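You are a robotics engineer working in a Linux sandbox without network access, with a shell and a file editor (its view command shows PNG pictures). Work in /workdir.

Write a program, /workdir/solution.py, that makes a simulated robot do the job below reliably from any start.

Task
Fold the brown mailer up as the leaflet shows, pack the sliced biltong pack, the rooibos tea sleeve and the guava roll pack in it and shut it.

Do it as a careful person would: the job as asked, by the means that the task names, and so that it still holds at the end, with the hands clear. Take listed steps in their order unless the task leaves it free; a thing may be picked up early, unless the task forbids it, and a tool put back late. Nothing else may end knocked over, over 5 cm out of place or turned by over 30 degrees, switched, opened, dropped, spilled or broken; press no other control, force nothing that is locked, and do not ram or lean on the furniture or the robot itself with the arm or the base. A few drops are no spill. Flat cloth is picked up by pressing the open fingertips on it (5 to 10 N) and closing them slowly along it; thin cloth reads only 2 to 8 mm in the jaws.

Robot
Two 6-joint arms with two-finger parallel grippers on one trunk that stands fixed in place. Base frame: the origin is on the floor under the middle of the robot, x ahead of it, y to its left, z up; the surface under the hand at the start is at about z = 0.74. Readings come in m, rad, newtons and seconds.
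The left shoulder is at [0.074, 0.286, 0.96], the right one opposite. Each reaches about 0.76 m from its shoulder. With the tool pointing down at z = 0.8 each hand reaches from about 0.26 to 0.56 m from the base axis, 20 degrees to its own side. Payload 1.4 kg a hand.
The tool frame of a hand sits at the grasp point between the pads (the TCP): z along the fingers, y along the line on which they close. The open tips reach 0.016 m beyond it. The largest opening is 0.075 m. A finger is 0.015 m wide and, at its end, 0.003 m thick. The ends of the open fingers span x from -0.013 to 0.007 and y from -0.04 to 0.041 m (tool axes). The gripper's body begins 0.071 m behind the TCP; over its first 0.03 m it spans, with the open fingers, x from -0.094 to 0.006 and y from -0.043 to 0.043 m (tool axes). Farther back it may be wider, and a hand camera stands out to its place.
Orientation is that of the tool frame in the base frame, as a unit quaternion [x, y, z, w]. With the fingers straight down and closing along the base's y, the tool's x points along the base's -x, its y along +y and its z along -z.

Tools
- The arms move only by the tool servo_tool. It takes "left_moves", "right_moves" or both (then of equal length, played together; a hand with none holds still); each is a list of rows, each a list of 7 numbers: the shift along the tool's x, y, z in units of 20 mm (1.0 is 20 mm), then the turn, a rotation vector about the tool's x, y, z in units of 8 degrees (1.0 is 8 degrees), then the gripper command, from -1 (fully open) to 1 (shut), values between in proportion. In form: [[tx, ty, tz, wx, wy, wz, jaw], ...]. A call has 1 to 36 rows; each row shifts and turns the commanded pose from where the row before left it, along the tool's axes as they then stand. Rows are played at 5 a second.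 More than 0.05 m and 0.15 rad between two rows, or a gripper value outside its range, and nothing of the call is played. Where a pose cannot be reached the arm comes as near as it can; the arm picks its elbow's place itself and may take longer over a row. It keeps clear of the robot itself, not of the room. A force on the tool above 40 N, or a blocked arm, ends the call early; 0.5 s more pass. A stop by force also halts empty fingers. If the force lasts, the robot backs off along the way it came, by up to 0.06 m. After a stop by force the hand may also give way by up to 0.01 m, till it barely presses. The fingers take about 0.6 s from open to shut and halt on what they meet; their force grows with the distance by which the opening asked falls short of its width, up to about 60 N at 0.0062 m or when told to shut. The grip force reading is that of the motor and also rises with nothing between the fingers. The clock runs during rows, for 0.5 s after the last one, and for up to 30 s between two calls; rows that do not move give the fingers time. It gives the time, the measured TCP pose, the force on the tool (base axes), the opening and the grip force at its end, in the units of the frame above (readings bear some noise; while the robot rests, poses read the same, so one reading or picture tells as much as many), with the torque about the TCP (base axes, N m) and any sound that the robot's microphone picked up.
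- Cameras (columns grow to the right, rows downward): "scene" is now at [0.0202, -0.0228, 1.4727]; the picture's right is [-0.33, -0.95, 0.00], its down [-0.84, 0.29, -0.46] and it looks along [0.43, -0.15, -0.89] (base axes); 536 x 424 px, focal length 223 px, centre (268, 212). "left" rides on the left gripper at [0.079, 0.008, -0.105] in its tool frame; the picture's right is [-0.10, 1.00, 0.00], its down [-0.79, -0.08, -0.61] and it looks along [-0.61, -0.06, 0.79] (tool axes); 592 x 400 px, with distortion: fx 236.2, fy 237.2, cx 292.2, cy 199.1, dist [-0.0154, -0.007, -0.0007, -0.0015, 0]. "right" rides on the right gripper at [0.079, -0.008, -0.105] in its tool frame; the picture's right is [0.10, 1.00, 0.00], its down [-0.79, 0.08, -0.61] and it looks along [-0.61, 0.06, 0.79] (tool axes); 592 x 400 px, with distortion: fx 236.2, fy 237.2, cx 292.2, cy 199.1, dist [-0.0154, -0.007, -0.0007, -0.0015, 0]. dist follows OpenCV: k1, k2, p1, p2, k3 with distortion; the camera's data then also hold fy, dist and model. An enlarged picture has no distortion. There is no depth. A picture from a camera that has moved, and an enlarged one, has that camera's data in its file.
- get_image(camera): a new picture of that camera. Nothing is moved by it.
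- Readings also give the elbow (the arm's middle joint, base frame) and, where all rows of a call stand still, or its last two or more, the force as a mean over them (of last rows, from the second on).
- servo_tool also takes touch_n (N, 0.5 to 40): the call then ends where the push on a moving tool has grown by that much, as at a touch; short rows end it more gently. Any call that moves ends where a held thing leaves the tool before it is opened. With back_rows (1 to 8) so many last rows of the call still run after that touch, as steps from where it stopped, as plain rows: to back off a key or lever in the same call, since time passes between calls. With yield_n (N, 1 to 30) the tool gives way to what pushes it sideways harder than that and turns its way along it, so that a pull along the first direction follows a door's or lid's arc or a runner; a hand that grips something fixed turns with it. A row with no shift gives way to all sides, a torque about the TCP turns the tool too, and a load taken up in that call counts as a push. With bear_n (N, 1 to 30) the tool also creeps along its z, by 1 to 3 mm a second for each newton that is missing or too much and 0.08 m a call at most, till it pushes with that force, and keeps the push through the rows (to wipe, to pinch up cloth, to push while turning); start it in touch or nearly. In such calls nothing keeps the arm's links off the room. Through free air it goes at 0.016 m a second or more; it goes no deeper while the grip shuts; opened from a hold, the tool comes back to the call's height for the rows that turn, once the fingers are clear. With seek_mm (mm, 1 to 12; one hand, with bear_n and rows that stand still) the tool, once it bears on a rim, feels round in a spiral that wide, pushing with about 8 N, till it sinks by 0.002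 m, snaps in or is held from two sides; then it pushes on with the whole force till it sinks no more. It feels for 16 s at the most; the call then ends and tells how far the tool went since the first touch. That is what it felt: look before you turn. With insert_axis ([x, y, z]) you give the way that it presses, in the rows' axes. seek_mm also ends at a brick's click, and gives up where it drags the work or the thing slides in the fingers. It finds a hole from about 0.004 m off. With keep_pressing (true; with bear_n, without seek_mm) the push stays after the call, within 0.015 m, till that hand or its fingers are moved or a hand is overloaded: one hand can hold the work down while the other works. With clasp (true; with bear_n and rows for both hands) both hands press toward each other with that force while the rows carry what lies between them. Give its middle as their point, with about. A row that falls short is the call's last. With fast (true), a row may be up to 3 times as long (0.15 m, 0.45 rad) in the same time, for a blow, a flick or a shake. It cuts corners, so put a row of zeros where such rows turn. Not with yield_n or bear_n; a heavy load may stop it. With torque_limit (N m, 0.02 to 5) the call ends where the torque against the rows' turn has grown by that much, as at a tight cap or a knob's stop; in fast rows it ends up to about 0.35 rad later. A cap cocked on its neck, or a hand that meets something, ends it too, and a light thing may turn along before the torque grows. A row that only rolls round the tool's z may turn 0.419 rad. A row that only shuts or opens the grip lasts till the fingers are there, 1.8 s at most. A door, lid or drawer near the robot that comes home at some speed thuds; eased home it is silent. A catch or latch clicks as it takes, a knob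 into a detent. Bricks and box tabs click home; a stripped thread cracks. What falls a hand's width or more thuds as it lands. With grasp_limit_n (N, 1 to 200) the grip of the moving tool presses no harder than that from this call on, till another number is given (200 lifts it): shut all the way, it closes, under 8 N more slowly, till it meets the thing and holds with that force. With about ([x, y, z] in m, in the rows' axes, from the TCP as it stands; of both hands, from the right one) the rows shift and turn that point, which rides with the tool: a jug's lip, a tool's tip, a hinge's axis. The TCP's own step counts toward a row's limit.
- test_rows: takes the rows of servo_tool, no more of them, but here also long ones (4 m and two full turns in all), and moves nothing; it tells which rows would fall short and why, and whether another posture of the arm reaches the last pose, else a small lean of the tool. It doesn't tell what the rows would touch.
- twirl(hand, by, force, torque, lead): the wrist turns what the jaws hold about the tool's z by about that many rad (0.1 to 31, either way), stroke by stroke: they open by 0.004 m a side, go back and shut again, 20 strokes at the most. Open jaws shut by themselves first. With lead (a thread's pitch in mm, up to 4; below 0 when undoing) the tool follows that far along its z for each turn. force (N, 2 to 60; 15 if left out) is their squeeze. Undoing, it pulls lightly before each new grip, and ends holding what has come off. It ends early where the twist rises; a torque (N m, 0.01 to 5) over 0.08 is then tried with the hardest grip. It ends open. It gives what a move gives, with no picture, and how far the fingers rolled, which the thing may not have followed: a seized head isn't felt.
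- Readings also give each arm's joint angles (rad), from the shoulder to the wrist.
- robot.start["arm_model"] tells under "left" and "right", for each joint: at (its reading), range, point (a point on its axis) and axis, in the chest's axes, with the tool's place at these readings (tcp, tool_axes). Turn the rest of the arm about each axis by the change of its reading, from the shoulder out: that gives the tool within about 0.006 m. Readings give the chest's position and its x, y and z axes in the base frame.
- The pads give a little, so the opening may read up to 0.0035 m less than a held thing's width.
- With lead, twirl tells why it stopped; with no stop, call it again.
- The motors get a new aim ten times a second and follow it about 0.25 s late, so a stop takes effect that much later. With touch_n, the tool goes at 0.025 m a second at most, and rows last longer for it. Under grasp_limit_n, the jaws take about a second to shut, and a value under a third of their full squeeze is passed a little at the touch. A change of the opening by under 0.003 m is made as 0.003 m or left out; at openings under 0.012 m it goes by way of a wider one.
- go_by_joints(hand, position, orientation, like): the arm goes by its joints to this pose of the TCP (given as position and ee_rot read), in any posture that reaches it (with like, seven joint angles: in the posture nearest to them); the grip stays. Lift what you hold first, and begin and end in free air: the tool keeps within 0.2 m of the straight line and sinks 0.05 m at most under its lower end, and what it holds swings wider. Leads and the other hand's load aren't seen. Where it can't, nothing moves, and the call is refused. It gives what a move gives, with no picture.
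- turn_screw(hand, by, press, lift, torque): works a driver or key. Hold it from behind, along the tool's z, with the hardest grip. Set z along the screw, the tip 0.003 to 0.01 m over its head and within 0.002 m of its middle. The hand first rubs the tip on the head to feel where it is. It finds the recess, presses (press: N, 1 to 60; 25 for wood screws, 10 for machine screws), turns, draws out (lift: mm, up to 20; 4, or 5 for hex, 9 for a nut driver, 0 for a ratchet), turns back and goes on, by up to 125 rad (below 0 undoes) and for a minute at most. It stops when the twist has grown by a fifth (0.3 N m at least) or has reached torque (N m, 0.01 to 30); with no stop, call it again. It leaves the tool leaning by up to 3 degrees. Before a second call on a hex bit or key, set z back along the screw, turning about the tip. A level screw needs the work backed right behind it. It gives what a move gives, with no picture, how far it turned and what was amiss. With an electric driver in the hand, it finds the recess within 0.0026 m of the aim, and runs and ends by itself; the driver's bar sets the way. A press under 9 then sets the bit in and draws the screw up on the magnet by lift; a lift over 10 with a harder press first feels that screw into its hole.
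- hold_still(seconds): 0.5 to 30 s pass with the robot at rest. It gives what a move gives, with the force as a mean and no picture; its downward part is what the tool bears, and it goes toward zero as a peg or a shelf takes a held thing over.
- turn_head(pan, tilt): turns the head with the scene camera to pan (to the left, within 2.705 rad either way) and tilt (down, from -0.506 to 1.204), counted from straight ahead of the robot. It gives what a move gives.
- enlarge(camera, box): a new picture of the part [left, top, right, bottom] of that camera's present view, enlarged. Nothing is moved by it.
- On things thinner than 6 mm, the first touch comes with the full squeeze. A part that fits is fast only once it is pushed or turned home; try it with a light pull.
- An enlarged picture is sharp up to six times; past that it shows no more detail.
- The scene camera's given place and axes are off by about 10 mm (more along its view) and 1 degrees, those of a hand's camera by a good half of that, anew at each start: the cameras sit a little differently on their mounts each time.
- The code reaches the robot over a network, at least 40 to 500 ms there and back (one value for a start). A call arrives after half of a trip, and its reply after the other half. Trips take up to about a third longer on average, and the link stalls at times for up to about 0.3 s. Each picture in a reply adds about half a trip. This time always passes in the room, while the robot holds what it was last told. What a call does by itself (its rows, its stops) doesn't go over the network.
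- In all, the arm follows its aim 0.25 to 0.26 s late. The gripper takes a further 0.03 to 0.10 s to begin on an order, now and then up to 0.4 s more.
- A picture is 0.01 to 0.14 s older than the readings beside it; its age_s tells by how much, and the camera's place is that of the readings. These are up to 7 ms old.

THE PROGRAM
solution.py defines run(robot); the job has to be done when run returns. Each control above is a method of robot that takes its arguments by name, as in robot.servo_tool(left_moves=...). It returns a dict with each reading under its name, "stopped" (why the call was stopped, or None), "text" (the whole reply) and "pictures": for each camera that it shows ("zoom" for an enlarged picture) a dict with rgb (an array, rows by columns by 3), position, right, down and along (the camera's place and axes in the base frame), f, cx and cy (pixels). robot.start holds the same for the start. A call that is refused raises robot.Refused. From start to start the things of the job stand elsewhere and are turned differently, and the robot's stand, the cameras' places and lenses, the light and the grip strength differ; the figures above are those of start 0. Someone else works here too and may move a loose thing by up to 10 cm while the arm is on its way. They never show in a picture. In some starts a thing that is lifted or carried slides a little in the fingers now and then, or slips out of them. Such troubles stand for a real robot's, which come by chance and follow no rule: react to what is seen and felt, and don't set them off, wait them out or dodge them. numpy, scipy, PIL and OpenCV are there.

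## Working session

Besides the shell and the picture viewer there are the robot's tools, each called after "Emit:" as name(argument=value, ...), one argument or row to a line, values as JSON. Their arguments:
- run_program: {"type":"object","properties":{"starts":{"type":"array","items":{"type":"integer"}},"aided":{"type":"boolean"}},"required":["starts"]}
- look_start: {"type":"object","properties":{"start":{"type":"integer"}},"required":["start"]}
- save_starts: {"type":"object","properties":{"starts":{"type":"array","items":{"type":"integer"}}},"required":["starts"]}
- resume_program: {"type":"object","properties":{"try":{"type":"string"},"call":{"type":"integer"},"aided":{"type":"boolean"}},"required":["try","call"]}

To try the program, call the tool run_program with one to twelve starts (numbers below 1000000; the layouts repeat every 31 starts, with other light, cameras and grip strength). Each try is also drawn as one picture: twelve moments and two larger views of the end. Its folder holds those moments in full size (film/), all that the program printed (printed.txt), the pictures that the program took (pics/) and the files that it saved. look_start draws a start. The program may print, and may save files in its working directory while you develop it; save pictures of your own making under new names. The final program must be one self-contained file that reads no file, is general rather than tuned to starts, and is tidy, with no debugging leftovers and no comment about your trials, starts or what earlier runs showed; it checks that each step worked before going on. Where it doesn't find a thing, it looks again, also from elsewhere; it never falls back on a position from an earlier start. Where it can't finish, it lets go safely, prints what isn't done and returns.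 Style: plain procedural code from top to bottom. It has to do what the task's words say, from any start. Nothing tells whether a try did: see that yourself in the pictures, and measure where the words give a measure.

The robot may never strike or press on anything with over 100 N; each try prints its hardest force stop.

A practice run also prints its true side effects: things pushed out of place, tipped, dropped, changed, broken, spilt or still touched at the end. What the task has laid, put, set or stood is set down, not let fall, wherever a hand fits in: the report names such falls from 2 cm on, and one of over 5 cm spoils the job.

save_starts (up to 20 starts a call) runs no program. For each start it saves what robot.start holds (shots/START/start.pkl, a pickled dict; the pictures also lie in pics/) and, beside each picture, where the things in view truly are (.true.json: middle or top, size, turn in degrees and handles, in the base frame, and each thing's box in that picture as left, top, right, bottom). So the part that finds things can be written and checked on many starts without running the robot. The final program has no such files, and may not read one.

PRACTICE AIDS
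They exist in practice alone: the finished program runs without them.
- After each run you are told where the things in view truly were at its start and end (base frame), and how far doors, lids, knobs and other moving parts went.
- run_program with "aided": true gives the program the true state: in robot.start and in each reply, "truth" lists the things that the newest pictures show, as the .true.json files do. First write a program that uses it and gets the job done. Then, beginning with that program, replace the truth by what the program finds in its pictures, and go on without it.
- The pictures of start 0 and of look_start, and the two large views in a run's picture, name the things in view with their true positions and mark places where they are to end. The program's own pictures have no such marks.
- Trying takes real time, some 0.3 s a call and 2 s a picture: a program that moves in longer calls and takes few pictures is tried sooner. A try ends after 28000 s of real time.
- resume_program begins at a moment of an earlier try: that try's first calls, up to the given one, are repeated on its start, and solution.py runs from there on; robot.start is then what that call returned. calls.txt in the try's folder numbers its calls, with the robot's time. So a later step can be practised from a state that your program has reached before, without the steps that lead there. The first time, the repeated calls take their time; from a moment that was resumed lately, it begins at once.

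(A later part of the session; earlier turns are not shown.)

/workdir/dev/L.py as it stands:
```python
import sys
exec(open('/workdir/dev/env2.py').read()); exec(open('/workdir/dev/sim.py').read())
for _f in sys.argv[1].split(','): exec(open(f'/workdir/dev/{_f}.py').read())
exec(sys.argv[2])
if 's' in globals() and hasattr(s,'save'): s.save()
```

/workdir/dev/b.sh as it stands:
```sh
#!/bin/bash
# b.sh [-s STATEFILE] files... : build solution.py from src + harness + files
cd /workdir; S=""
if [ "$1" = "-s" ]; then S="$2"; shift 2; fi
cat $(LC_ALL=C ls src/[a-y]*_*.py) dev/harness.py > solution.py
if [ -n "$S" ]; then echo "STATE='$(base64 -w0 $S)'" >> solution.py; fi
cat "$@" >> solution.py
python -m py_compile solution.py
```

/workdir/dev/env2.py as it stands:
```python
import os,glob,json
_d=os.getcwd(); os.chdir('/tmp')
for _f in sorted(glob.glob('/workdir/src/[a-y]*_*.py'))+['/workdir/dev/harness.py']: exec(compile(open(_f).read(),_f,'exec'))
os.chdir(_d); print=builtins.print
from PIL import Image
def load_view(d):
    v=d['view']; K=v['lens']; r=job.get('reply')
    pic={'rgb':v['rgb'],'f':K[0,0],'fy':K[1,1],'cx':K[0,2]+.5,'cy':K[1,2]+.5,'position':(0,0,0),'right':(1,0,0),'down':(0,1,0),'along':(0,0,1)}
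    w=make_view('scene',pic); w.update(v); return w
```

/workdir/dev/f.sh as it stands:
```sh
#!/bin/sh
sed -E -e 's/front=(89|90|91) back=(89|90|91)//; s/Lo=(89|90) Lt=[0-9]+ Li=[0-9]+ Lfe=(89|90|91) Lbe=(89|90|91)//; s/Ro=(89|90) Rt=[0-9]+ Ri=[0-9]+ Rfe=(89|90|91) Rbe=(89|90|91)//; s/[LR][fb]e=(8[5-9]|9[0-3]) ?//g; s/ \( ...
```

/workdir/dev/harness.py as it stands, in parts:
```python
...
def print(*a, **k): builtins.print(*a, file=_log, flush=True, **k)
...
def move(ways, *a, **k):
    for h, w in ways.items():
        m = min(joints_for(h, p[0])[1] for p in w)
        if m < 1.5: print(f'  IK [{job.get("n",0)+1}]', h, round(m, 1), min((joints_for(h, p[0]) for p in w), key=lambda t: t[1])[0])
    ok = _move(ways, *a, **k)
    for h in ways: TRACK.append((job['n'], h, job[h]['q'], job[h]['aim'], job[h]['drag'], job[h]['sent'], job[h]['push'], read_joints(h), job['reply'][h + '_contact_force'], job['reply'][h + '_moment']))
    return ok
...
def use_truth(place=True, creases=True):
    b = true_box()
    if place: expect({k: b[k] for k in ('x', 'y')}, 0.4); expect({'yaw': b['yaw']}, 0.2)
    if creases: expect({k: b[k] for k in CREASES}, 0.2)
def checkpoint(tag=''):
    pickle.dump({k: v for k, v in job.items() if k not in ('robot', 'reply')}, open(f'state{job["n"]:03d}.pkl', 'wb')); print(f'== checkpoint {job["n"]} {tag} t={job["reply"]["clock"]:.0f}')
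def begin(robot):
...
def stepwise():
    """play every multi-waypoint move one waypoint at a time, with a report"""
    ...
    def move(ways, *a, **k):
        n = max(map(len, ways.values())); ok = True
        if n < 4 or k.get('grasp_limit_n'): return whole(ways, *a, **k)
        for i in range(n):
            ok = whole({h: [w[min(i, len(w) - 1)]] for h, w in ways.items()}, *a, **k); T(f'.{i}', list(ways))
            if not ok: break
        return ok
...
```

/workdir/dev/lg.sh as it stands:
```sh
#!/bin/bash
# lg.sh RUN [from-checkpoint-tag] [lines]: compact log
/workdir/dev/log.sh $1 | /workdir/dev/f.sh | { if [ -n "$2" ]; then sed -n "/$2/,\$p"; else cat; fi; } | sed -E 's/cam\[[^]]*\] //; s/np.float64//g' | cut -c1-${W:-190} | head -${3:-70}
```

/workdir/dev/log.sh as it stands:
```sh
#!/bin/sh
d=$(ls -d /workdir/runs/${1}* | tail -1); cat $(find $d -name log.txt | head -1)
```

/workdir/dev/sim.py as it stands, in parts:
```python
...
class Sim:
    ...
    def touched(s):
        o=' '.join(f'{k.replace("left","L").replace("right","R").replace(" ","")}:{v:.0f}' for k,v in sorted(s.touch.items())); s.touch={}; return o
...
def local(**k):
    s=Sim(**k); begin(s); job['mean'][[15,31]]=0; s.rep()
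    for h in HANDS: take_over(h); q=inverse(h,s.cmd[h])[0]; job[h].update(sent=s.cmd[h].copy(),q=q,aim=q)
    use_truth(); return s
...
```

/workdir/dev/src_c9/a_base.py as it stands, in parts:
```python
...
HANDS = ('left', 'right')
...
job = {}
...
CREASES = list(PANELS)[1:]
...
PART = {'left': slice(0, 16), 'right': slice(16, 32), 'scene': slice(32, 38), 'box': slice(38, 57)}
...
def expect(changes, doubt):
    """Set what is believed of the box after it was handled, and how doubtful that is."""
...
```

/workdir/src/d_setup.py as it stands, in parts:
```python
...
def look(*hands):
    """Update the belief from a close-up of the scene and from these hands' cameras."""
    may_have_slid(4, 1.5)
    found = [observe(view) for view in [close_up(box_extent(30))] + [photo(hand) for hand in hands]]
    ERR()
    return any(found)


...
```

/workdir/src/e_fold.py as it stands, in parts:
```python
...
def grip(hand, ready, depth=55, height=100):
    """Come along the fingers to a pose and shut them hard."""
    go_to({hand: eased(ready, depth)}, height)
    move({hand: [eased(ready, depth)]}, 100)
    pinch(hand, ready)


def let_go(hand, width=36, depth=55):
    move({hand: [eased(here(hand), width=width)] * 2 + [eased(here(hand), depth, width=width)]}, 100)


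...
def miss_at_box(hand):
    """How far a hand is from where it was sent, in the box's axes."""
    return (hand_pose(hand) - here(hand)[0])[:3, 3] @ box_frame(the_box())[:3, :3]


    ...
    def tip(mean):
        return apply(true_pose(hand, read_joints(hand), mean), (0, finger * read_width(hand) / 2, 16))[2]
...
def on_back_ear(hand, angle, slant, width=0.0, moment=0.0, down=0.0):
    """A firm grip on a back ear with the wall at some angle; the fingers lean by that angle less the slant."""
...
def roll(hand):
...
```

```bash
cd /workdir; W=230 dev/lg.sh 070
```

```text
[270] wait (404,-4,-91.0) lid=19 flap=48 Lw=100 Rw=100
[271] wait (404,-4,-91.0) lid=19 flap=48 Lw=100 Rw=100
[272] wait (404,-4,-91.0) lid=19 flap=48 Lw=100 Rw=100
 obs[273] s ok 925/1275 box[-0. 0.1 -0. ] flap=48 Lw=94 Rw=94
 ERR [-9.3 4.1 -0.6] Lt:93/88 Lw:94/100 Rw:94/100
[274] over (405,-4,-91.0) lid=19 flap=51 Lw=100 Rw=100 | l tip[-173.5 77.5 81.4] e[-0.5 1. 1.4] F[ 1.4 -4.9 -0.9] w0.0 | r tip[-41.5 4. 241.3] e[-2.6 1.1 2. ] F[ 2. -4.1 -1.6] w73.1
[275] half (405,-4,-91.3) lid=35 flap=80 Lw=100 Rw=100 | l tip[-173.8 76.9 81.6] e[-0.3 1.5 1.6] F[ 0.7 -3.4 -0.4] w0.0 | r tip[-39.5 -25.9 153.9] e[-0.6 0.2 1.2] F[ 0.7 -2.4 2. ] w73.1
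[276] stop (404,-4,-91.4) lid=34 flap=81 Lw=100 Rw=100 | l tip[-44.2 57.7 41. ] e[-2.5 0.2 -4. ] F[-0.1 4.6 -1.7] w0.0 | r tip[-39.5 -25. 153.9] e[-0.6 0. 1.1] F[ 0. -0.5 2.3] w73.1
[277] pushed (404,-4,-91.2) lid=43 flap=114 Lw=100 Rw=100 | l tip[-43. 54. 41.5] e[-1.6 -3.7 -3.5] F[-1.1 0.7 0.7] w0.0 | r tip[-38.9 -17.6 122.5] e[0.1 1.9 7.7] F[-0.5 0.1 4.1] w60.9
[278] edge (404,-4,-91.2) lid=53 flap=114 Lw=100 Rw=100 | l tip[-42.9 54.1 41.5] e[-1.5 -3.6 -3.5] F[-1.2 1.4 0. ] w0.0 | r tip[-38.4 -25.3 109.9] e[0.6 0.2 8.2] F[-0.9 -2.4 7.1] w60.9
[279] in (404,-4,-91.2) lid=76 flap=109 Lw=100 Rw=100 | l tip[-42.9 54. 41.6] e[-1.5 -3.7 -3.4] F[-1.3 0.7 0.4] w0.0 | r tip[-38.5 -35.5 86.1] e[ 0.4 -3.9 -2. ] F[ 1.5 -5.8 6.4] w60.5
[280] opened (403,-4,-90.6) front=88 back=91 lid=76 flap=100 Lw=100 Rw=100 | l tip[-42.7 58.5 43.3] e[-1.8 -0.7 -1.7] F[ 0.1 -1.2 -1. ] w0.0 | r tip[-41.5 -37.2 87.3] e[-1.8 -0.5 0.5] F[-2. 3.6 4.6] w74.3
[281] down (403,-4,-90.6) front=86 back=91 lid=75 flap=100 Lw=100 Rw=100 | l tip[-42.6 58.6 43.5] e[-1.7 -0.6 -1.5] F[ 0.5 -1. -1. ] w0.0 | r tip[-43.1 -39.1 84.1] e[-3.1 5.4 7.1] F[ 1.3 4.2 11.2] w74.1
[282] off (396,-4,-88.1) front=88 back=91 lid=74 flap=101 Lw=100 Rw=100 | l tip[-80.7 103.6 81.8] e[ 1.8 -1.3 1.8] F[ 0.8 -1.6 0.2] w0.0 | r tip[-40.6 -41. 144.4] e[ 0.9 -1.1 -2.3] F[ 0.7 -0.8 -1.8] w74.5
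 obs[283] s ok 458/569 box[-8. 0.4 3. ] lid=88 flap=90 Lw=94 Rw=94
 ERR [-9.3 4.5 -0.5] lid:88/74 flap:90/101 Lt:93/88 Li:87/91 Lw:94/100 Rw:94/100
[284] shut (396,-4,-88.0) lid=91 flap=88 Lw=100 Rw=100 | l tip[-80.6 104.1 81.7] e[ 1.6 -1.1 1.7] F[ 0. -2.8 0.7] w0.0 | r tip[ -8.5 -45.9 74.4] e[-3.2 -5.6 -0.7] F[-1.1 -0.4 13.6] w0.0
[285] free (396,-4,-88.1) lid=91 flap=88 Lw=100 Rw=100 | l tip[-80.9 104. 81.7] e[ 1.5 -1. 1.7] F[-0.5 -1.8 -0.4] w0.0 | r tip[ -5.9 -40.8 134.2] e[-0.9 -0.7 -0.9] F[-0.1 -0.1 -2.9] w0.0
[286] wait (396,-4,-88.1) lid=91 flap=88 Lw=100 Rw=100
[287] wait (396,-4,-88.1) lid=91 flap=88 Lw=100 Rw=100
```

```bash
cd /workdir; W=200 dev/lg.sh 069_start8 "checkpoint.* s_start" 22; echo ...; W=200 dev/lg.sh 069_start8 "checkpoint.* raise_back" 70 | grep -v "obs\["
```

```text
== checkpoint 22 s_start t=20
survey {'sliced ': ((0.99), array([651.9, 237.8, 101.8])), 'rooibos': ((1.0), array([ 492.2, -402.1, 66.6])), 'guava r': ((1.0), array([ 515.2, -271.8, 169.7]))}
 look_down guava r 1.0 [ 515. -272.2 170.4] [-0.2 -0.5 0.7]
 slide guava r [ 515. -272.2 170.4] [ 350. -365. 170.4] 150 16.8
 look_down guava r 0.99 [ 350.1 -364.1 171.5] [0.1 0.9 1.1]
 look_down sliced 1.0 [655.1 238.3 101.7] [ 3.2 0.5 -0.2]
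 slide sliced [655.1 238.3 101.7] [500. 440. 101.7] 180 20.5
 look_down sliced 0.95 [500.5 443.2 105. ] [0.5 3.2 3.3]
 sli[-532.8 128.2 8. ] 24/0 roo[353.9 212. 9. ] 12/0 gua[294.9 88. 8. ] 89/0
== checkpoint 41 s_aside t=57
 obs[43] s ok 475/650 box[-2.6 -3.1 2.3] 
 obs[47] s ok 522/669 box[-3.4 -1.2 0. ] 
[47] dragged (360,-27,-90.0) 
 obs[51] s ok 491/646 box[-2.4 1.4 -1.7] 
[51] dragged (403,6,-91.7) 
 obs[55] s ok 497/646 box[-4.2 -1. -0.2] 
[55] dragged (407,10,-90.5) 
 obs[56] s ok 1811/1888 box[-1.2 -0. 0. ] 
 ERR [-10.3 1. 0.3] 
[56] square (407,10,-90.5) 
== checkpoint 56 s_square t=90
[58] down (407,10,-90.6) | l tip[-146.3 74.8 4.7] e[-0.8 -3.4 1.3] F[ 0. -0.9 8.6] w44.5
...
== checkpoint 166 raise_back_wall t=349
[169] raised (410,-5,-91.0) lid=-11 Lt=14 Li=2 Ro=61 Rt=52 Ri=15 | r tip[127.8 -11.1 111.6] e[0.5 2.6 0.7] F[ 1.4 -1.9 1.4] w70.0
 ![170] stopped in row 16 (right hand): the force on the tool passed its limit at 44 N
[171] rolled (425,1,-86.0) lid=-11 Lt=14 Li=2 Lw=-2 Ro=77 Rt=41 Ri=77 | l tip[-104.6 21.1 30.1] e[-5.7 3.1 0.2] F[-1.7 0.5 1.1] w2.2 | r tip[ 93. -10.6 65.2] e[-1.4 21.5 51.2] F[ 4.6 -11.3 30.7] w39.6
[172] squeezed (426,3,-86.0) lid=-11 Lt=14 Li=2 Lw=-3 | r tip[94.1 -6.1 62.9] e[-8.3 27.3 48.7] F[ 3.8 -7.1 23. ] w8.3
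[173] eased (420,-3,-87.8) lid=-11 Lt=14 Li=2 Lw=-2 | r tip[ 93.1 -27.5 18.9] e[-4.5 -1.7 5.9] F[-0.8 0.5 2.3] w14.6
[174] light (420,-3,-88.1) lid=-11 Lt=14 Li=2 Lw=-2 | r tip[ 94.4 -28.9 18. ] e[-3.3 -3.4 5. ] F[-0.2 0.7 4.2] w9.2
10.1
 ![175] None ['heard: click, click']
[175] slid (419,-3,-88.1) lid=-11 Lt=14 Li=2 Lw=-2 | r tip[ 95.4 -35.7 3.5] e[ -2.4 -10.9 -2.2] F[ 0.7 1.2 25.4] w9.2
[177] left off (420,-3,-88.3) lid=-11 Lt=14 Li=2 | l tip[-104.1 -16.5 70.1] e[-0. -1.9 -3.2] F[ 1. 1.5 -0.8] w36.2 | r tip[ 94.9 -29.7 9.6] e[-3. -4.5 1.7] F[ 1.9 -0.8 9.5] w9.2
 ERR [-13.6 2.8 0.7] lid:-4/-11 Lfe:89/85
[182] raised (421,-4,-89.0) front=89 back=88 Lo=67 Lt=48 Li=14 | l tip[-130.6 -16.9 111. ] e[3.1 2.1 0.2] F[-2.1 -2.8 0.4] w70.4
[183] rolled (421,-4,-88.9) front=89 back=88 | l tip[-91.6 -17.2 13.2] e[ 5.2 -2.8 0.3] F[-0.2 -0.4 2.5] w38.3 | r tip[ 94.4 -30. 9.5] e[-2.8 -4.8 1.6] F[ 0.6 -0.3 8.9] w9.2
[184] squeezed (422,-7,-89.5) front=89 back=88 | l tip[-104.4 -16. 14.4] e[2.1 0.4 1.4] F[1.7 2.9 0.6] w8.5
[185] eased (422,-6,-89.4) front=89 back=88 | l tip[-101.6 -16.2 14.2] e[3.8 0.2 1.2] F[1.5 2.2 0.4] w14.4
[186] light (422,-6,-89.4) front=89 back=88 | l tip[-103.6 -16.5 14.2] e[ 1.9 -0.2 1.2] F[1.8 1.3 0.2] w8.6
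30.7
[187] slid (422,-6,-89.4) front=89 back=88 | l tip[-106.5 -22.3 7.7] e[-0.9 -5.7 1.8] F[-0. -2.6 25.8] w8.6
[188] eased (422,-6,-89.4) front=89 back=88 | l tip[-105. -17.3 12.2] e[ 0.6 -0.9 -0.8] F[-0.3 0.5 -0.8] w13.7
 ![189] None ['heard: click, click']
[189] light (422,-6,-89.4) front=89 back=88 | l tip[-104.3 -17.3 12.2] e[ 1.2 -0.9 -0.8] F[-0.6 0.3 -0.2] w9.0
17.8
[190] slid (422,-6,-89.4) front=89 back=88 | l tip[-106.6 -23. 6.4] e[-1. -6.3 0.5] F[-1.1 -1.5 25.6] w9.0
[191] eased (422,-6,-89.4) front=89 back=88 | l tip[-104. -18.7 11.5] e[ 1.5 -2.3 -1.4] F[-0. -0.3 -0.2] w14.0
[192] light (422,-6,-89.7) front=89 back=88 | l tip[-104.3 -18.8 11.7] e[ 1.2 -1.9 -1.2] F[ 0.4 -0.2 0.7] w9.2
14.8
[193] slid (422,-6,-89.7) front=89 back=88 | l tip[-106.2 -24.4 5.9] e[-0.7 -7.2 0.1] F[ 1.4 -0.4 25. ] w9.0
[196] tops (424,-4,-89.0) front=89 back=88 | l tip[-101.4 -36.7 74.2] e[-0.1 -4.8 -1.7] F[-0.3 0. 19. ] w0.0 | r tip[ 92.6 -42.4 72.5] e[ -0.8 -14. -3.2] F[-0.8 0.1 21.7] w0.0
[197] free (424,-4,-89.0) front=89 back=88 | l tip[-101.9 -33.8 107.1] e[-0.6 -2.1 -2.8] F[-0.7 -2.8 -1.5] w0.0 | r tip[ 94.2 -37.4 100.5] e[ 0.7 -9.1 -9.2] F[ 0.2 -0. -1.3] w0.0
 ERR [-13.7 4. 0.6] 
== checkpoint 201 fold_sides t=424
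 look_down sliced 1.0 [493.7 445.4 106.2] [-6.8 2.2 1.2]
[205] gripped (424,-4,-88.6) | l tip[-436.9 84.7 0.9] e[ 1. 1.2 -1.1] F[ 0.6 -1.1 2.5] w56.0
 sli[-448.6 99.3 8. ] 15/0 roo[441.1 38.9 9. ] 3/0 gua[363.3 -74.1 8. ] 80/0
 ERR [-13.4 3.8 0.6] 
[209] over (423,-4,-88.6) | l tip[-13.6 -12.3 17.8] e[ 0.4 -5. -2.6] F[0.3 0.2 0.9] w56.0
 sli[ 5. -0.1 23. ] -0/9 roo[441.1 40.3 9. ] 3/0 gua[363.3 -72.8 8. ] 80/0
[210] down (420,-3,-88.1) | l tip[-13.7 -10.2 10.9] e[-0.7 -8.1 2.3] F[-3.1 -2.1 1.1] w56.0
 sli[ 5.1 1.8 16. ] -1/8 roo[442.6 39.2 9. ] 2/0 gua[363.7 -73.3 8. ] 79/0
[211] out (419,-4,-87.8) | l tip[-15.5 -20.9 97.7] e[-1.2 -3.2 -5.6] F[-3. -1.9 -1.5] w63.9
 sli[ 5.2 5.8 11. ] -1/0 roo[441.8 38.3 9. ] 2/0 gua[362.5 -73.8 8. ] 79/0
 look_down rooibos 0.73 [ 462. -437.6 95.3] [-30.2 -35.5 28.7]
 look_down rooibos 0.97 [ 463. -440.1 95.1] [ 1. -2.4 -0.2]
[219] gripped (419,-4,-88.0) | r tip[429.8 25.8 1.2] e[ 2.4 -2. -0.8] F[-1.6 -0.1 5.5] w17.5
 sli[ 5.2 5.8 11. ] -1/0 roo[445.6 38.2 27. ] 3/90 gua[362.6 -72.9 8. ] 79/0
 look_down rooibos 0 None None
survey {'rooibos': ((0.69), array([ 475.6, -441.2, 96.3]))}
 look_down rooibos 0 None None
survey {'rooibos': ((0.69), array([ 474.4, -439.1, 96.3]))}
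 look_down rooibos 0 None None
survey {'rooibos': ((0.65), array([ 476.2, -440.9, 96.2]))}
 look_down rooibos 0 None None
survey {'rooibos': ((0.74), array([ 473.8, -441.7, 95.9]))}
GIVE UP the rooibos tea sleeve could not be seen from above
[298] end (419,-4,-88.0) 
 sli[ 5.2 5.8 11. ] -1/0 roo[445.6 38.5 27. ] 3/90 gua[362.7 -72.7 8. ] 79/0
```

```bash
cd /workdir; dev/log.sh 069_start14 | sed -n '/checkpoint.* fold_front_ears/,$p' | grep -v "obs\[" | sed -E 's/ \(the readings are from.*//; s/  +/ /g' | cut -c1-260 | head -34
```

```text
== checkpoint 142 fold_front_ears t=344
[146] pinched (348,-1,-90.0) front=90 back=14 Lt=11 Li=5 Lfe=87 Lbe=90 Rt=12 Ri=4 Rfe=86 Rbe=89 | r tip[98.4 95.9 26.7] e[-1.4 0.7 0. ] F[ 0.2 -0.5 2.2] w2.1
[147] turned (348,-1,-90.0) front=90 back=49 Lt=11 Li=5 Lfe=87 Lbe=90 Rt=12 Ri=4 Rfe=86 Rbe=89 | l tip[-47.2 -59.7 32.6] e[-0.6 0.9 -1.3] F[1. 1.8 7.1] w2.1 | r tip[99. 76.2 41. ] e[-0.7 1. 1.8] F[-0.6 0.5 7.5] w2.1
[148] left off (348,-1,-90.0) front=90 back=49 Lt=11 Li=5 Lfe=87 Lbe=90 Rt=12 Ri=4 Rfe=86 Rbe=89
 ERR [ 4. 0.7 -0.4] 
 settle [-3.8 2.9 -6. 0.7 1.2 0. ]
 settle [-2.1 1. -2.8 0.4 0.5 0. ]
[156] pinched (348,-1,-90.2) front=90 back=49 Lt=11 Li=5 Lfe=87 Lbe=90 Rt=12 Ri=4 Rfe=86 Rbe=89 | l tip[-100.4 67.9 38.6] e[2.9 3.9 7.7] F[ 0.2 -0.3 4.5] w2.1
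[158] turned (350,-1,-88.9) front=90 back=90 lid=-12 Lt=11 Li=5 Lfe=87 Lbe=89 Rt=12 Ri=4 Rfe=86 Rbe=89 | l tip[-99.4 43.5 31.4] e[ 0.1 -0.7 1.6] F[1.9 1.4 4.2] w2.1 | r tip[100.5 42.4 82.2] e[-0.1 2.7 -2.1] F[-1.2 2.4 -0.4] w36.0
[160] carried (391,-2,-89.6) front=90 back=90 lid=-12 Lt=11 Li=5 Lfe=87 Lbe=89 Rt=12 Ri=4 Rfe=86 Rbe=89
 ERR [ 3.4 0.4 -0.4] 
== checkpoint 162 raise_back_wall t=377
[165] raised (389,-1,-90.6) front=90 back=90 lid=-12 Lt=11 Li=5 Lfe=87 Lbe=90 Ro=66 Rt=43 Ri=16 Rfe=88 Rbe=89 | r tip[129.8 8.1 113.4] e[-0.6 2.9 2.5] F[ 2.3 -2.4 1.1] w70.3
[166] rolled (389,-2,-90.5) front=90 back=90 lid=-12 Lt=11 Li=5 Lfe=87 Lbe=90 Ro=89 Rt=89 Ri=70 Rfe=90 Rbe=90 | l tip[-100.3 41.3 28. ] e[ 2.6 -3.6 -1.8] F[-0.4 -2. 14.4] w2.1 | r tip[88.9 11.5 14.2] e[-3.3 3.2 1.2] F[-1.9 0.8 1. ] w38.1
[167] squeezed (390,-2,-90.2) front=90 back=90 lid=-12 Lt=11 Li=5 Lfe=87 Lbe=90 Ro=90 Rt=69 Ri=111 Rfe=90 Rbe=90 | r tip[98. 10.4 13.8] e[-1. 3.4 0.7] F[-3.1 3.1 0.5] w8.4
[168] eased (390,-2,-90.0) front=90 back=90 lid=-12 Lt=11 Li=5 Lfe=87 Lbe=90 Ro=90 Rt=70 Ri=107 Rfe=90 Rbe=90 | r tip[96.7 10. 14. ] e[-2.3 3.4 0.9] F[-0.6 0.1 -0.8] w14.7
[169] light (390,-2,-90.0) front=90 back=90 lid=-12 Lt=11 Li=5 Lfe=87 Lbe=90 Ro=90 Rt=70 Ri=110 Rfe=90 Rbe=90 | r tip[97.9 10.2 13.7] e[-1.1 3.6 0.6] F[-0.9 1.4 -0.4] w8.8
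20.6
[170] slid (390,-2,-90.0) front=90 back=90 lid=-12 Lt=11 Li=5 Lfe=87 Lbe=90 Ro=90 Rt=76 Ri=104 Rfe=90 Rbe=90 | r tip[99.9 5.3 7.1] e[ 0.8 -1.1 1.2] F[ 2.1 -3.5 26. ] w8.8
[171] eased (390,-2,-90.0) front=90 back=90 lid=-12 Lt=11 Li=5 Lfe=87 Lbe=90 Ro=90 Rt=80 Ri=99 Rfe=90 Rbe=90 | r tip[99.4 10.5 11.6] e[ 0.3 3.9 -1.5] F[-0.5 0.4 -0.9] w14.0
 ![172] None ['heard: click, click']
[172] light (390,-2,-90.0) front=90 back=90 lid=-12 Lt=11 Li=5 Lfe=87 Lbe=90 Ro=90 Rt=80 Ri=100 Rfe=90 Rbe=90 | r tip[99. 10.7 11.9] e[-0.1 4.1 -1.2] F[-1.1 1.4 -0.1] w9.1
16.1
[173] slid (390,-2,-90.0) front=90 back=90 lid=-12 Lt=11 Li=5 Lfe=87 Lbe=90 Ro=90 Rt=80 Ri=100 Rfe=90 Rbe=90 | r tip[100.1 5. 5.6] e[ 1. -1.3 -0.3] F[ 1.9 -2.1 25.8] w9.1
[174] eased (390,-2,-90.2) front=90 back=90 lid=-12 Lt=11 Li=5 Lfe=87 Lbe=90 Ro=90 Rt=80 Ri=99 Rfe=90 Rbe=90 | r tip[98.6 9.9 12.4] e[-0.6 3. -0.7] F[-0.1 0.7 -0.7] w12.9
[175] light (391,-2,-90.2) front=90 back=90 lid=-12 Lt=11 Li=5 Lfe=87 Lbe=90 Ro=90 Rt=80 Ri=100 Rfe=90 Rbe=90 | r tip[98.2 9.4 12.7] e[-0.9 3.4 -0.4] F[ 0.1 0.5 -0.6] w8.8
23.3
[176] slid (391,-2,-90.0) front=90 back=90 lid=-12 Lt=11 Li=5 Lfe=87 Lbe=90 Ro=90 Rt=80 Ri=100 Rfe=90 Rbe=90 | r tip[101.3 3.6 7.3] e[ 2. -1.7 1.3] F[ 1.8 -2.6 27.6] w8.8
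[178] left off (391,-2,-90.2) front=90 back=90 lid=-12 Lt=11 Li=5 Lfe=82 Lbe=80 Ro=90 Rt=80 Ri=100 Rfe=90 Rbe=90 | l tip[-105.3 10. 72.1] e[-2.5 -0.4 -1.7] F[ 1.5 2.5 -0.8] w36.0 | r tip[98.6 8.9 11.6] e[-0.6 2.9 3.6] F[ 1.1 -2.3 7.9] w8.8
 ERR [5.1 0.4 0.1] lid:-4/-12 Lfe:87/82 Lbe:89/80
[183] raised (391,-2,-90.0) front=90 back=88 lid=-2 Lo=62 Lt=47 Li=18 Lfe=87 Lbe=87 Ro=90 Rt=80 Ri=100 Rfe=90 Rbe=90 | l tip[-131.9 5.7 112.7] e[-1.6 1.8 1.8] F[-2.3 -2.1 0.8] w69.6
 ![184] stopped in row 16 (left hand): the force on the tool passed its limit at 46 N
 ![185] stopped in row 10 (left hand): the force on the tool passed its limit at 42 N
[185] rolled (401,-8,-92.0) front=90 back=88 lid=-2 Lo=78 Lt=53 Li=64 Lfe=89 Lbe=101 Ro=90 Rt=80 Ri=100 Rfe=90 Rbe=90 | l tip[-100.8 5.8 74.4] e[0. 0. 0.] F[-1. -0.9 3.8] w38.8 | r tip[97. 7.4 12.6] e[0. 0. 0.] F[ 1.6 0.8 -0.6] w8.8
```

```bash
cd /workdir; cat > dev/k3.py <<'E'
def side_state(x=395,ear=88,stiff=1.,dx=0,dy=0,dz=0,**k):
    sets={'front':90,'back':90,**{f'{h} {n}':a for h in HANDS for n,a in (('front ear',ear),('back ear',ear),('top',12),('inner',3))}}
    s=local(x=x,y=0,sets=sets,**k)
    for h in HANDS: s.Mp[CREASES.index(h+' outer')]*=stiff
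    grip('left', on_back_ear('left', 90, 53, 36)); move({'left':[on_back_ear('left', 90, 53, 0, 0, 12)]})
    use_truth(); job['mean'][PART['right']][6:9]+=(dx,dy,dz); s.touched()
    return s
E
cat > dev/sf.sh <<'E'
#!/bin/sh
sed -E 's/(front|back|Lfe|Lbe|Rfe|Rbe)=(8[6-9]|9[0-2]) //g; s/Lt=1[0-9] Li=[0-9] //; s/\| l tip[^|]*//; s/L:[a-z]+>Lbackear:[0-9]+ //g; s/  +/ /g' | /workdir/dev/f.sh | cut -c1-${W:-200}
E
chmod +x dev/sf.sh; python dev/L.py k3 "s=side_state(stiff=1.3); stepwise(); job['quiet']=1; roll('right')" | dev/sf.sh | sed -n '6,27p'
```

```text
[11] .3 (395,0,-90.2) lid=-6 Ro=10 Rt=26 Ri=13 | r tip[225. 3.3 51.9] e[0.6 1.4 2.1] F[ 3.7 5.1 -0.8] w-0.1
[12] .4 (394,1,-90.6) lid=-7 Ro=17 Rt=27 Ri=14 | r tip[213.8 4.7 67.4] e[-1. 0.8 1.4] F[ 2.6 5.6 -1.3] w-0.1
[13] .5 (394,1,-91.1) lid=-8 Ro=24 Rt=26 Ri=14 | r tip[203.5 5.5 80.4] e[-1.4 -0.6 0.1] F[ 1.9 5.8 -1.6] w-0.1
[14] .6 (393,2,-91.7) lid=-8 Ro=30 Rt=28 Ri=17 | r tip[195.2 6.4 90. ] e[ 3.3 0.5 -1.1] F[ 2.3 5.7 -1.7] w15.9
[15] .7 (392,2,-91.8) lid=-8 Ro=43 Rt=29 Ri=19 | r tip[178. 7.2 103.4] e[ 3. 0.6 -0.5] F[ 2.6 0.2 -3.1] w35.9
[16] .8 (392,2,-91.9) lid=-8 Ro=57 Rt=31 Ri=21 | r tip[156.9 8.3 111. ] e[1.6 1.3 0.8] F[ 2.6 -0.3 -1.9] w55.9
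[17] .9 (392,2,-91.9) lid=-8 Ro=72 Rt=31 Ri=21 | r tip[132.2 8.9 113.1] e[-0. 2.2 2.3] F[ 4.1 -5.3 1.7] w69.9
[17] raised (392,2,-91.9) lid=-8 Ro=72 Rt=31 Ri=21 | r tip[132.2 8.9 113.1] e[-0. 2.2 2.3] F[ 4.1 -5.3 1.7] w69.9
[18] .0 (392,2,-91.9) lid=-8 Ro=83 Rt=31 Ri=21 Rw=-2 | r tip[106.7 8.5 109.6] e[-0.4 2.9 1.9] F[ 4.7 -4.7 1.7] w69.9
[19] .1 (392,2,-91.9) lid=-8 Ro=84 Rt=37 Ri=25 Rw=-2 | r tip[ 99.9 8.1 103.6] e[-0.5 2.9 1.3] F[ 4.8 -3.9 2.5] w69.9
[20] .2 (392,2,-91.9) lid=-8 Ro=84 Rt=49 Ri=29 Rw=-3 | r tip[92. 7.5 90.9] e[0.4 3. 1.1] F[ 4.6 -3.7 3.2] w70.0
[21] .3 (392,2,-91.9) lid=-8 Ro=83 Rt=58 Ri=39 | r tip[88.1 6.8 75.4] e[1.7 3. 1.6] F[ 4.5 -3.8 4.5] w68.0
[22] .4 (392,2,-91.9) lid=-7 Ro=83 Rt=65 Ri=50 | r tip[88.7 6.4 60.5] e[1.3 2.9 2.2] F[ 3.5 -3.5 4.9] w66.0
[23] .5 (392,2,-91.8) lid=-7 Ro=83 Rt=63 Ri=65 | r tip[87. 7.1 51.9] e[-0.8 4.2 7.1] F[ 3.3 -4.4 6.9] w52.1
[24] .6 (392,2,-91.7) lid=-7 Ro=86 Rt=67 Ri=75 | r tip[89.1 7.2 42.4] e[-2.3 4.7 6.1] F[ 2.1 -4. 5.6] w42.1
[25] .7 (392,2,-91.7) lid=-7 Ro=87 Rt=67 Ri=86 | r tip[94.1 7.7 36.2] e[-4.4 5.1 6. ] F[-3.5 -0.2 6.6] w38.1
[26] .8 (393,2,-91.5) lid=-7 Ro=88 Rt=70 Ri=85 | r tip[87.3 12.2 19.1] e[-7.2 4.4 6. ] F[-0.4 0.4 5.5] w38.2
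[26] rolled (393,2,-91.5) lid=-7 Ro=88 Rt=70 Ri=85 | r tip[87.3 12.2 19.1] e[-7.2 4.4 6. ] F[-0.4 0.4 5.5] w38.2
[27] squeezed (393,2,-91.3) lid=-6 Ro=90 Rt=71 Ri=109 | r tip[100.2 12.7 16.8] e[-1.3 5.2 3.7] F[-4.6 4.4 -0.9] w9.2
[28] .0 (393,2,-91.3) lid=-7 Ro=89 Rt=71 Ri=105 | r tip[97.9 12.7 17.1] e[-3.4 5.2 3.9] F[-3.9 4. -1.1] w14.3
[29] .1 (393,2,-91.3) lid=-7 Ro=89 Rt=71 Ri=105 | r tip[97.9 12.7 17.1] e[-3.4 5.2 3.9] F[-3.9 4. -1.1] w14.3
[30] .2 (393,2,-91.3) lid=-7 Ro=89 Rt=71 Ri=105 | r tip[97.9 12.7 17. ] e[-3.4 5.2 3.9] F[-3.9 4. -1.1] w14.3
```

```bash
cd /workdir; cat > /tmp/t.py <<'E'
def trial(**k):
    s=side_state(**k); job['quiet']=1
    global T
    T0=T; out=[]
    def T(tag='',hands=()):
        b=job['tbox']
        if tag in ('raised','rolled','squeezed'): out.append(f"{tag} o{b['right outer']:.0f} t{b['right top']:.0f} i{b['right inner']:.0f} ez{miss_at_box('right')[2]:.0f}")
        if tag=='squeezed': raise GiveUp
    try: roll('right')
    except GiveUp: pass
    T=T0; print('RES',k,' | '.join(out))
E
cp /tmp/t.py dev/k4.py
python dev/L.py k3,k4 "
for k in (dict(stiff=1.7),dict(stiff=1.7,mu_pad=.3,mu_finger=.3),dict(stiff=2.2)): trial(**k)" | grep RES &
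python dev/L.py k3,k4 "
for k in (dict(stiff=1.7,dy=6),dict(stiff=1.7,dy=-6),dict(stiff=1.7,Mp=1.7)): trial(**k)" | grep RES; wait
```

```text
RES {'stiff': 1.7, 'dy': 6} raised o13 t22 i11 ez-0 | rolled o12 t22 i11 ez-0 | squeezed o12 t22 i11 ez-1
RES {'stiff': 1.7, 'dy': -6} raised o20 t23 i10 ez-1 | rolled o20 t23 i10 ez-0 | squeezed o20 t23 i10 ez-1
RES {'stiff': 1.7, 'Mp': 1.7} raised o21 t26 i11 ez-1 | rolled o22 t25 i11 ez-0 | squeezed o22 t25 i11 ez-1
RES {'stiff': 1.7} raised o17 t22 i10 ez-0 | rolled o17 t23 i10 ez-0 | squeezed o17 t23 i10 ez-1
RES {'stiff': 1.7, 'mu_pad': 0.3, 'mu_finger': 0.3} raised o11 t22 i11 ez-0 | rolled o11 t22 i11 ez-0 | squeezed o11 t22 i11 ez-1
RES {'stiff': 2.2} raised o5 t22 i11 ez-0 | rolled o5 t22 i11 ez-0 | squeezed o5 t22 i11 ez-1
```

```bash
cd /workdir; cat > dev/k5.py <<'E'
def run(robot):
    begin(robot)
    try:
        roll('right'); let_go('left'); expect({'lid': 0}, 3); look('left'); checkpoint('right rolled')
        stepwise(); _T = T
        def T2(tag='', hands=()):
            _T(tag, hands)
            if tag == 'rolled': raise GiveUp
        globals()['T'] = T2
        roll('left')
    except GiveUp as e: print('GIVE UP', e)
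E
sed -i 's/_T = T$/_T = globals()["T"]/' dev/k5.py; dev/b.sh -s runs/069_start14/state162.pkl dev/k5.py
```

```text
(no output)
```

Emit:
resume_program(
  try="069_start14",
  call=162,
  aided=true,
)

```text
start 14: the program ran to its end; ended at 435 s after 33 calls; force stops 0; side effects: home parcel right side is still touched; home parcel right inner is still touched; home parcel left inner is still touched; picture: runs/071_start14/film.png
truly, at the start (base frame, m): brown mailer middle [0.44, 0.078, 0.741], turned -64.0 degrees; sliced biltong pack middle [0.314, 0.469, 0.748], turned -47.0 degrees; brown mailer inside top [0.443, 0.08, 0.743], turned -64.0 degrees; rooibos tea sleeve middle [0.301, -0.386, 0.749], turned -14.0 degrees; guava roll pack middle [0.317, -0.187, 0.748], turned -126.0 degrees; brown mailer left outer wall middle [0.378, 0.204, 0.741], turned to 0.0 degrees (shut 90.0, open 0.0); brown mailer left wall top middle [0.361, 0.24, 0.741], turned to 0.0 degrees (shut 90.0, open 0.0); brown mailer left front ear middle [0.297, 0.151, 0.741], turned to -0.0 degrees (shut 90.0, open 0.0); brown mailer left inner wall middle [0.344, 0.275, 0.741], turned to 0.0 degrees (shut 90.0, open 0.0); brown mailer left back ear middle [0.471, 0.235, 0.741], turned to 0.0 degrees (shut 90.0, open 0.0); brown mailer front wall middle [0.352, 0.036, 0.741], turned to 0.0 degrees (shut 90.0, open 0.0); brown mailer back wall middle [0.528, 0.121, 0.741], turned to -0.0 degrees (shut 90.0, open 0.0); brown mailer right front ear middle [0.409, -0.079, 0.741], turned to -0.0 degrees (shut 90.0, open 0.0); brown mailer left lid wing middle [0.562, 0.271, 0.741], turned to 0.0 degrees (shut 90.0, open 0.0); brown mailer lid middle [0.614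, 0.163, 0.741], turned to -0.0 degrees (shut 90.0, open 0.0); brown mailer right outer wall middle [0.501, -0.048, 0.741], turned to 0.0 degrees (shut 90.0, open 0.0)
truly, at the end (base frame, m): brown mailer middle [0.389, -0.002, 0.741], turned -89.0 degrees; brown mailer inside top [0.393, -0.002, 0.743], turned -89.0 degrees; rooibos tea sleeve middle [0.351, -0.384, 0.749], turned -19.0 degrees; guava roll pack middle [0.518, -0.398, 0.748], turned -127.0 degrees; brown mailer right outer wall middle [0.39, -0.105, 0.778], turned to 89.7 degrees (shut 90.0, open 0.0); brown mailer right inner wall middle [0.39, -0.099, 0.78], turned to 99.4 degrees (shut 90.0, open 0.0); brown mailer left inner wall middle [0.388, 0.083, 0.782], turned to 74.0 degrees (shut 90.0, open 0.0); brown mailer left outer wall middle [0.388, 0.102, 0.778], turned to 88.8 degrees (shut 90.0, open 0.0); brown mailer right front ear middle [0.355, -0.102, 0.777], turned to 89.6 degrees (shut 90.0, open 0.0); brown mailer left front ear middle [0.353, 0.098, 0.777], turned to 89.5 degrees (shut 90.0, open 0.0); brown mailer right back ear middle [0.426, -0.102, 0.778], turned to 89.5 degrees (shut 90.0, open 0.0); brown mailer left back ear middle [0.424, 0.099, 0.778], turned to 89.5 degrees (shut 90.0, open 0.0); brown mailer left wall top middle [0.388, 0.099, 0.815], turned to 85.4 degrees (shut 90.0, open 0.0); brown mailer right wall top middle [0.39, -0.102, 0.815], turned to 80.9 degrees (shut 90.0, open 0.0); brown mailer front wall middle [0.327, -0.003, 0.778], turned to 88.3 degrees (shut 90.0, open 0.0); brown mailer back wall middle [0.452, -0.001, 0.778], turned to 87.2 degrees (shut 90.0, open 0.0)
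truly, parts that move: brown mailer left outer wall turns from 90 (shut) to 0 (open) degrees: 0 at the start, -0.1 to 89.1 on the way, 88.8 at the end; brown mailer left wall top turns from 90 (shut) to 0 (open) degrees: 0 at the start, 0 to 86.6 on the way, 85.4 at the end; brown mailer left front ear turns from 90 (shut) to 0 (open) degrees: -0 at the start, -77.3 to 168.2 on the way, 89.5 at the end; brown mailer left inner wall turns from 90 (shut) to 0 (open) degrees: 0 at the start, 0 to 78.8 on the way, 74 at the end; brown mailer left back ear turns from 90 (shut) to 0 (open) degrees: 0 at the start, 0 to 172 on the way, 89.5 at the end; brown mailer front wall turns from 90 (shut) to 0 (open) degrees: 0 at the start, 0 to 161 on the way, 88.3 at the end; brown mailer back wall turns from 90 (shut) to 0 (open) degrees: -0 at the start, -0 to 90.4 on the way, 87.2 at the end; brown mailer right front ear turns from 90 (shut) to 0 (open) degrees: -0 at the start, -77.3 to 166.1 on the way, 89.6 at the end
```

```bash
cd /workdir; W=230 dev/lg.sh 071 "checkpoint" | sed -E 's/Ro=90 Rt=[0-9]+ Ri=[0-9]+//; s/front=.. back=.. lid=-?[0-9]+//'
```

```text
== checkpoint 174 right rolled t=405
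[177] .0 (390,-2,-90.1)  Lt=11 Li=4 Lfe=83 Lbe=82 | l tip[-259.7 3.8 3.8] e[-0.7 -1.9 -1. ] F[-0. 0.2 1.5] w0.0
[178] .1 (390,-2,-90.1)  Lt=11 Li=4 Lfe=83 Lbe=82 | l tip[-249. 2.9 10. ] e[ 0.2 -2.7 -1.7] F[-0.9 2. -1.8] w0.0
[179] .2 (390,-2,-90.1)  Lt=18 Li=9 Lfe=83 Lbe=82 | l tip[-242.4 4.8 27.6] e[-2.3 -0.8 -0.8] F[-1.2 1.6 -0.2] w0.0
[180] .3 (390,-2,-90.1)  Lo=2 Lt=31 Li=17 Lfe=83 Lbe=82 | l tip[-225.2 6.2 52.9] e[-1.8 0.5 2.1] F[-4. 2.7 0.9] w0.0
[181] .4 (390,-2,-90.0)  Lo=9 Lt=33 Li=18 Lfe=83 Lbe=82 | l tip[-214. 7.3 69.5] e[-0.3 1.1 2.7] F[-3.4 2.8 -0.5] w0.0
[182] .5 (390,-2,-90.0)  Lo=14 Lt=35 Li=18 Lfe=83 Lbe=82 | l tip[-203.2 7.1 81.9] e[-0. 0.9 1. ] F[-2.2 3.2 0. ] w0.0
[183] .6 (390,-2,-89.8)  Lo=20 Lt=41 Li=20 Lfe=83 Lbe=82 | l tip[-193.6 7.4 90.9] e[-2.9 3.7 -0.3] F[-1.6 2.7 -0.5] w15.7
[184] .7 (389,-2,-89.4)  Lo=35 Lt=44 Li=19 Lfe=83 Lbe=82 | l tip[-174.9 9.2 104.5] e[-1.6 2.9 0.5] F[-2.3 0. -0.9] w36.4
[185] .8 (389,-2,-89.0)  Lo=50 Lt=44 Li=18 Lbe=84 | l tip[-154.2 9.8 111.6] e[-0.6 2.2 1.3] F[-2.8 -2. -1.8] w55.6
[186] .9 (389,-2,-89.0)  Lo=66 Lt=42 Li=17 | l tip[-131.6 9.7 113.6] e[-1.2 2.3 2.7] F[-1.1 -1.4 0.5] w70.3
[186] raised (389,-2,-89.0)  Lo=66 Lt=42 Li=17 | l tip[-131.6 9.7 113.6] e[-1.2 2.3 2.7] F[-1.1 -1.4 0.5] w70.3
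[187] .0 (389,-2,-89.0)  Lo=79 Lt=43 Li=17 | l tip[-103.8 9.2 109.4] e[1.4 2.7 1.7] F[-2. -1.9 1.2] w70.3
[188] .1 (389,-2,-89.0)  Lo=82 Lt=48 Li=18 | l tip[-95.1 6.7 101.7] e[ 3.3 0.7 -0.6] F[-2.1 -2.2 1.6] w70.3
[189] .2 (389,-2,-89.0)  Lo=82 Lt=63 Li=18 | l tip[-88.4 5.4 88.4] e[ 1.1 -0. -1.4] F[-2.5 -2.8 1.4] w70.3
[190] .3 (389,-2,-89.0)  Lo=79 Lt=85 Li=19 | l tip[-88. 4.9 70. ] e[-3.3 -0.1 -3.7] F[-0.8 -0.4 1. ] w67.5
[191] .4 (389,-2,-89.0)  Lo=79 Lt=72 Li=40 | l tip[-89.5 4.5 63.7] e[-4. -0.1 5.4] F[-1.8 -1.6 4.6] w67.5
[192] .5 (389,-2,-89.4)  Lo=86 Lt=64 Li=73 | l tip[-89.9 4.2 44.3] e[-3.6 0.6 -0.3] F[0.1 0.5 1.8] w52.2
[193] .6 (389,-2,-89.4)  Lo=88 Lt=76 Li=76 | l tip[-94.8 4.2 35.5] e[-4.7 0.7 -0.6] F[0.7 0.7 1. ] w42.3
[194] .7 (389,-2,-89.4)  | l tip[-103.5 4.1 28.5] e[-6. 0.4 -1.7] F[ 1.2 -1.5 0.6] w38.5
[195] .8 (389,-2,-89.4)  | l tip[-90.5 9.9 15.6] e[2.8 0.5 2.6] F[0. 1.3 2.4] w38.5
[195] rolled (389,-2,-89.4)  | l tip[-90.5 9.9 15.6] e[2.8 0.5 2.6] F[0. 1.3 2.4] w38.5 | r tip[98.9 9.4 11.8] e[-0.3 2.8 3.7] F[ 0.1 -1.7 9.3] w9.1
GIVE UP 
```

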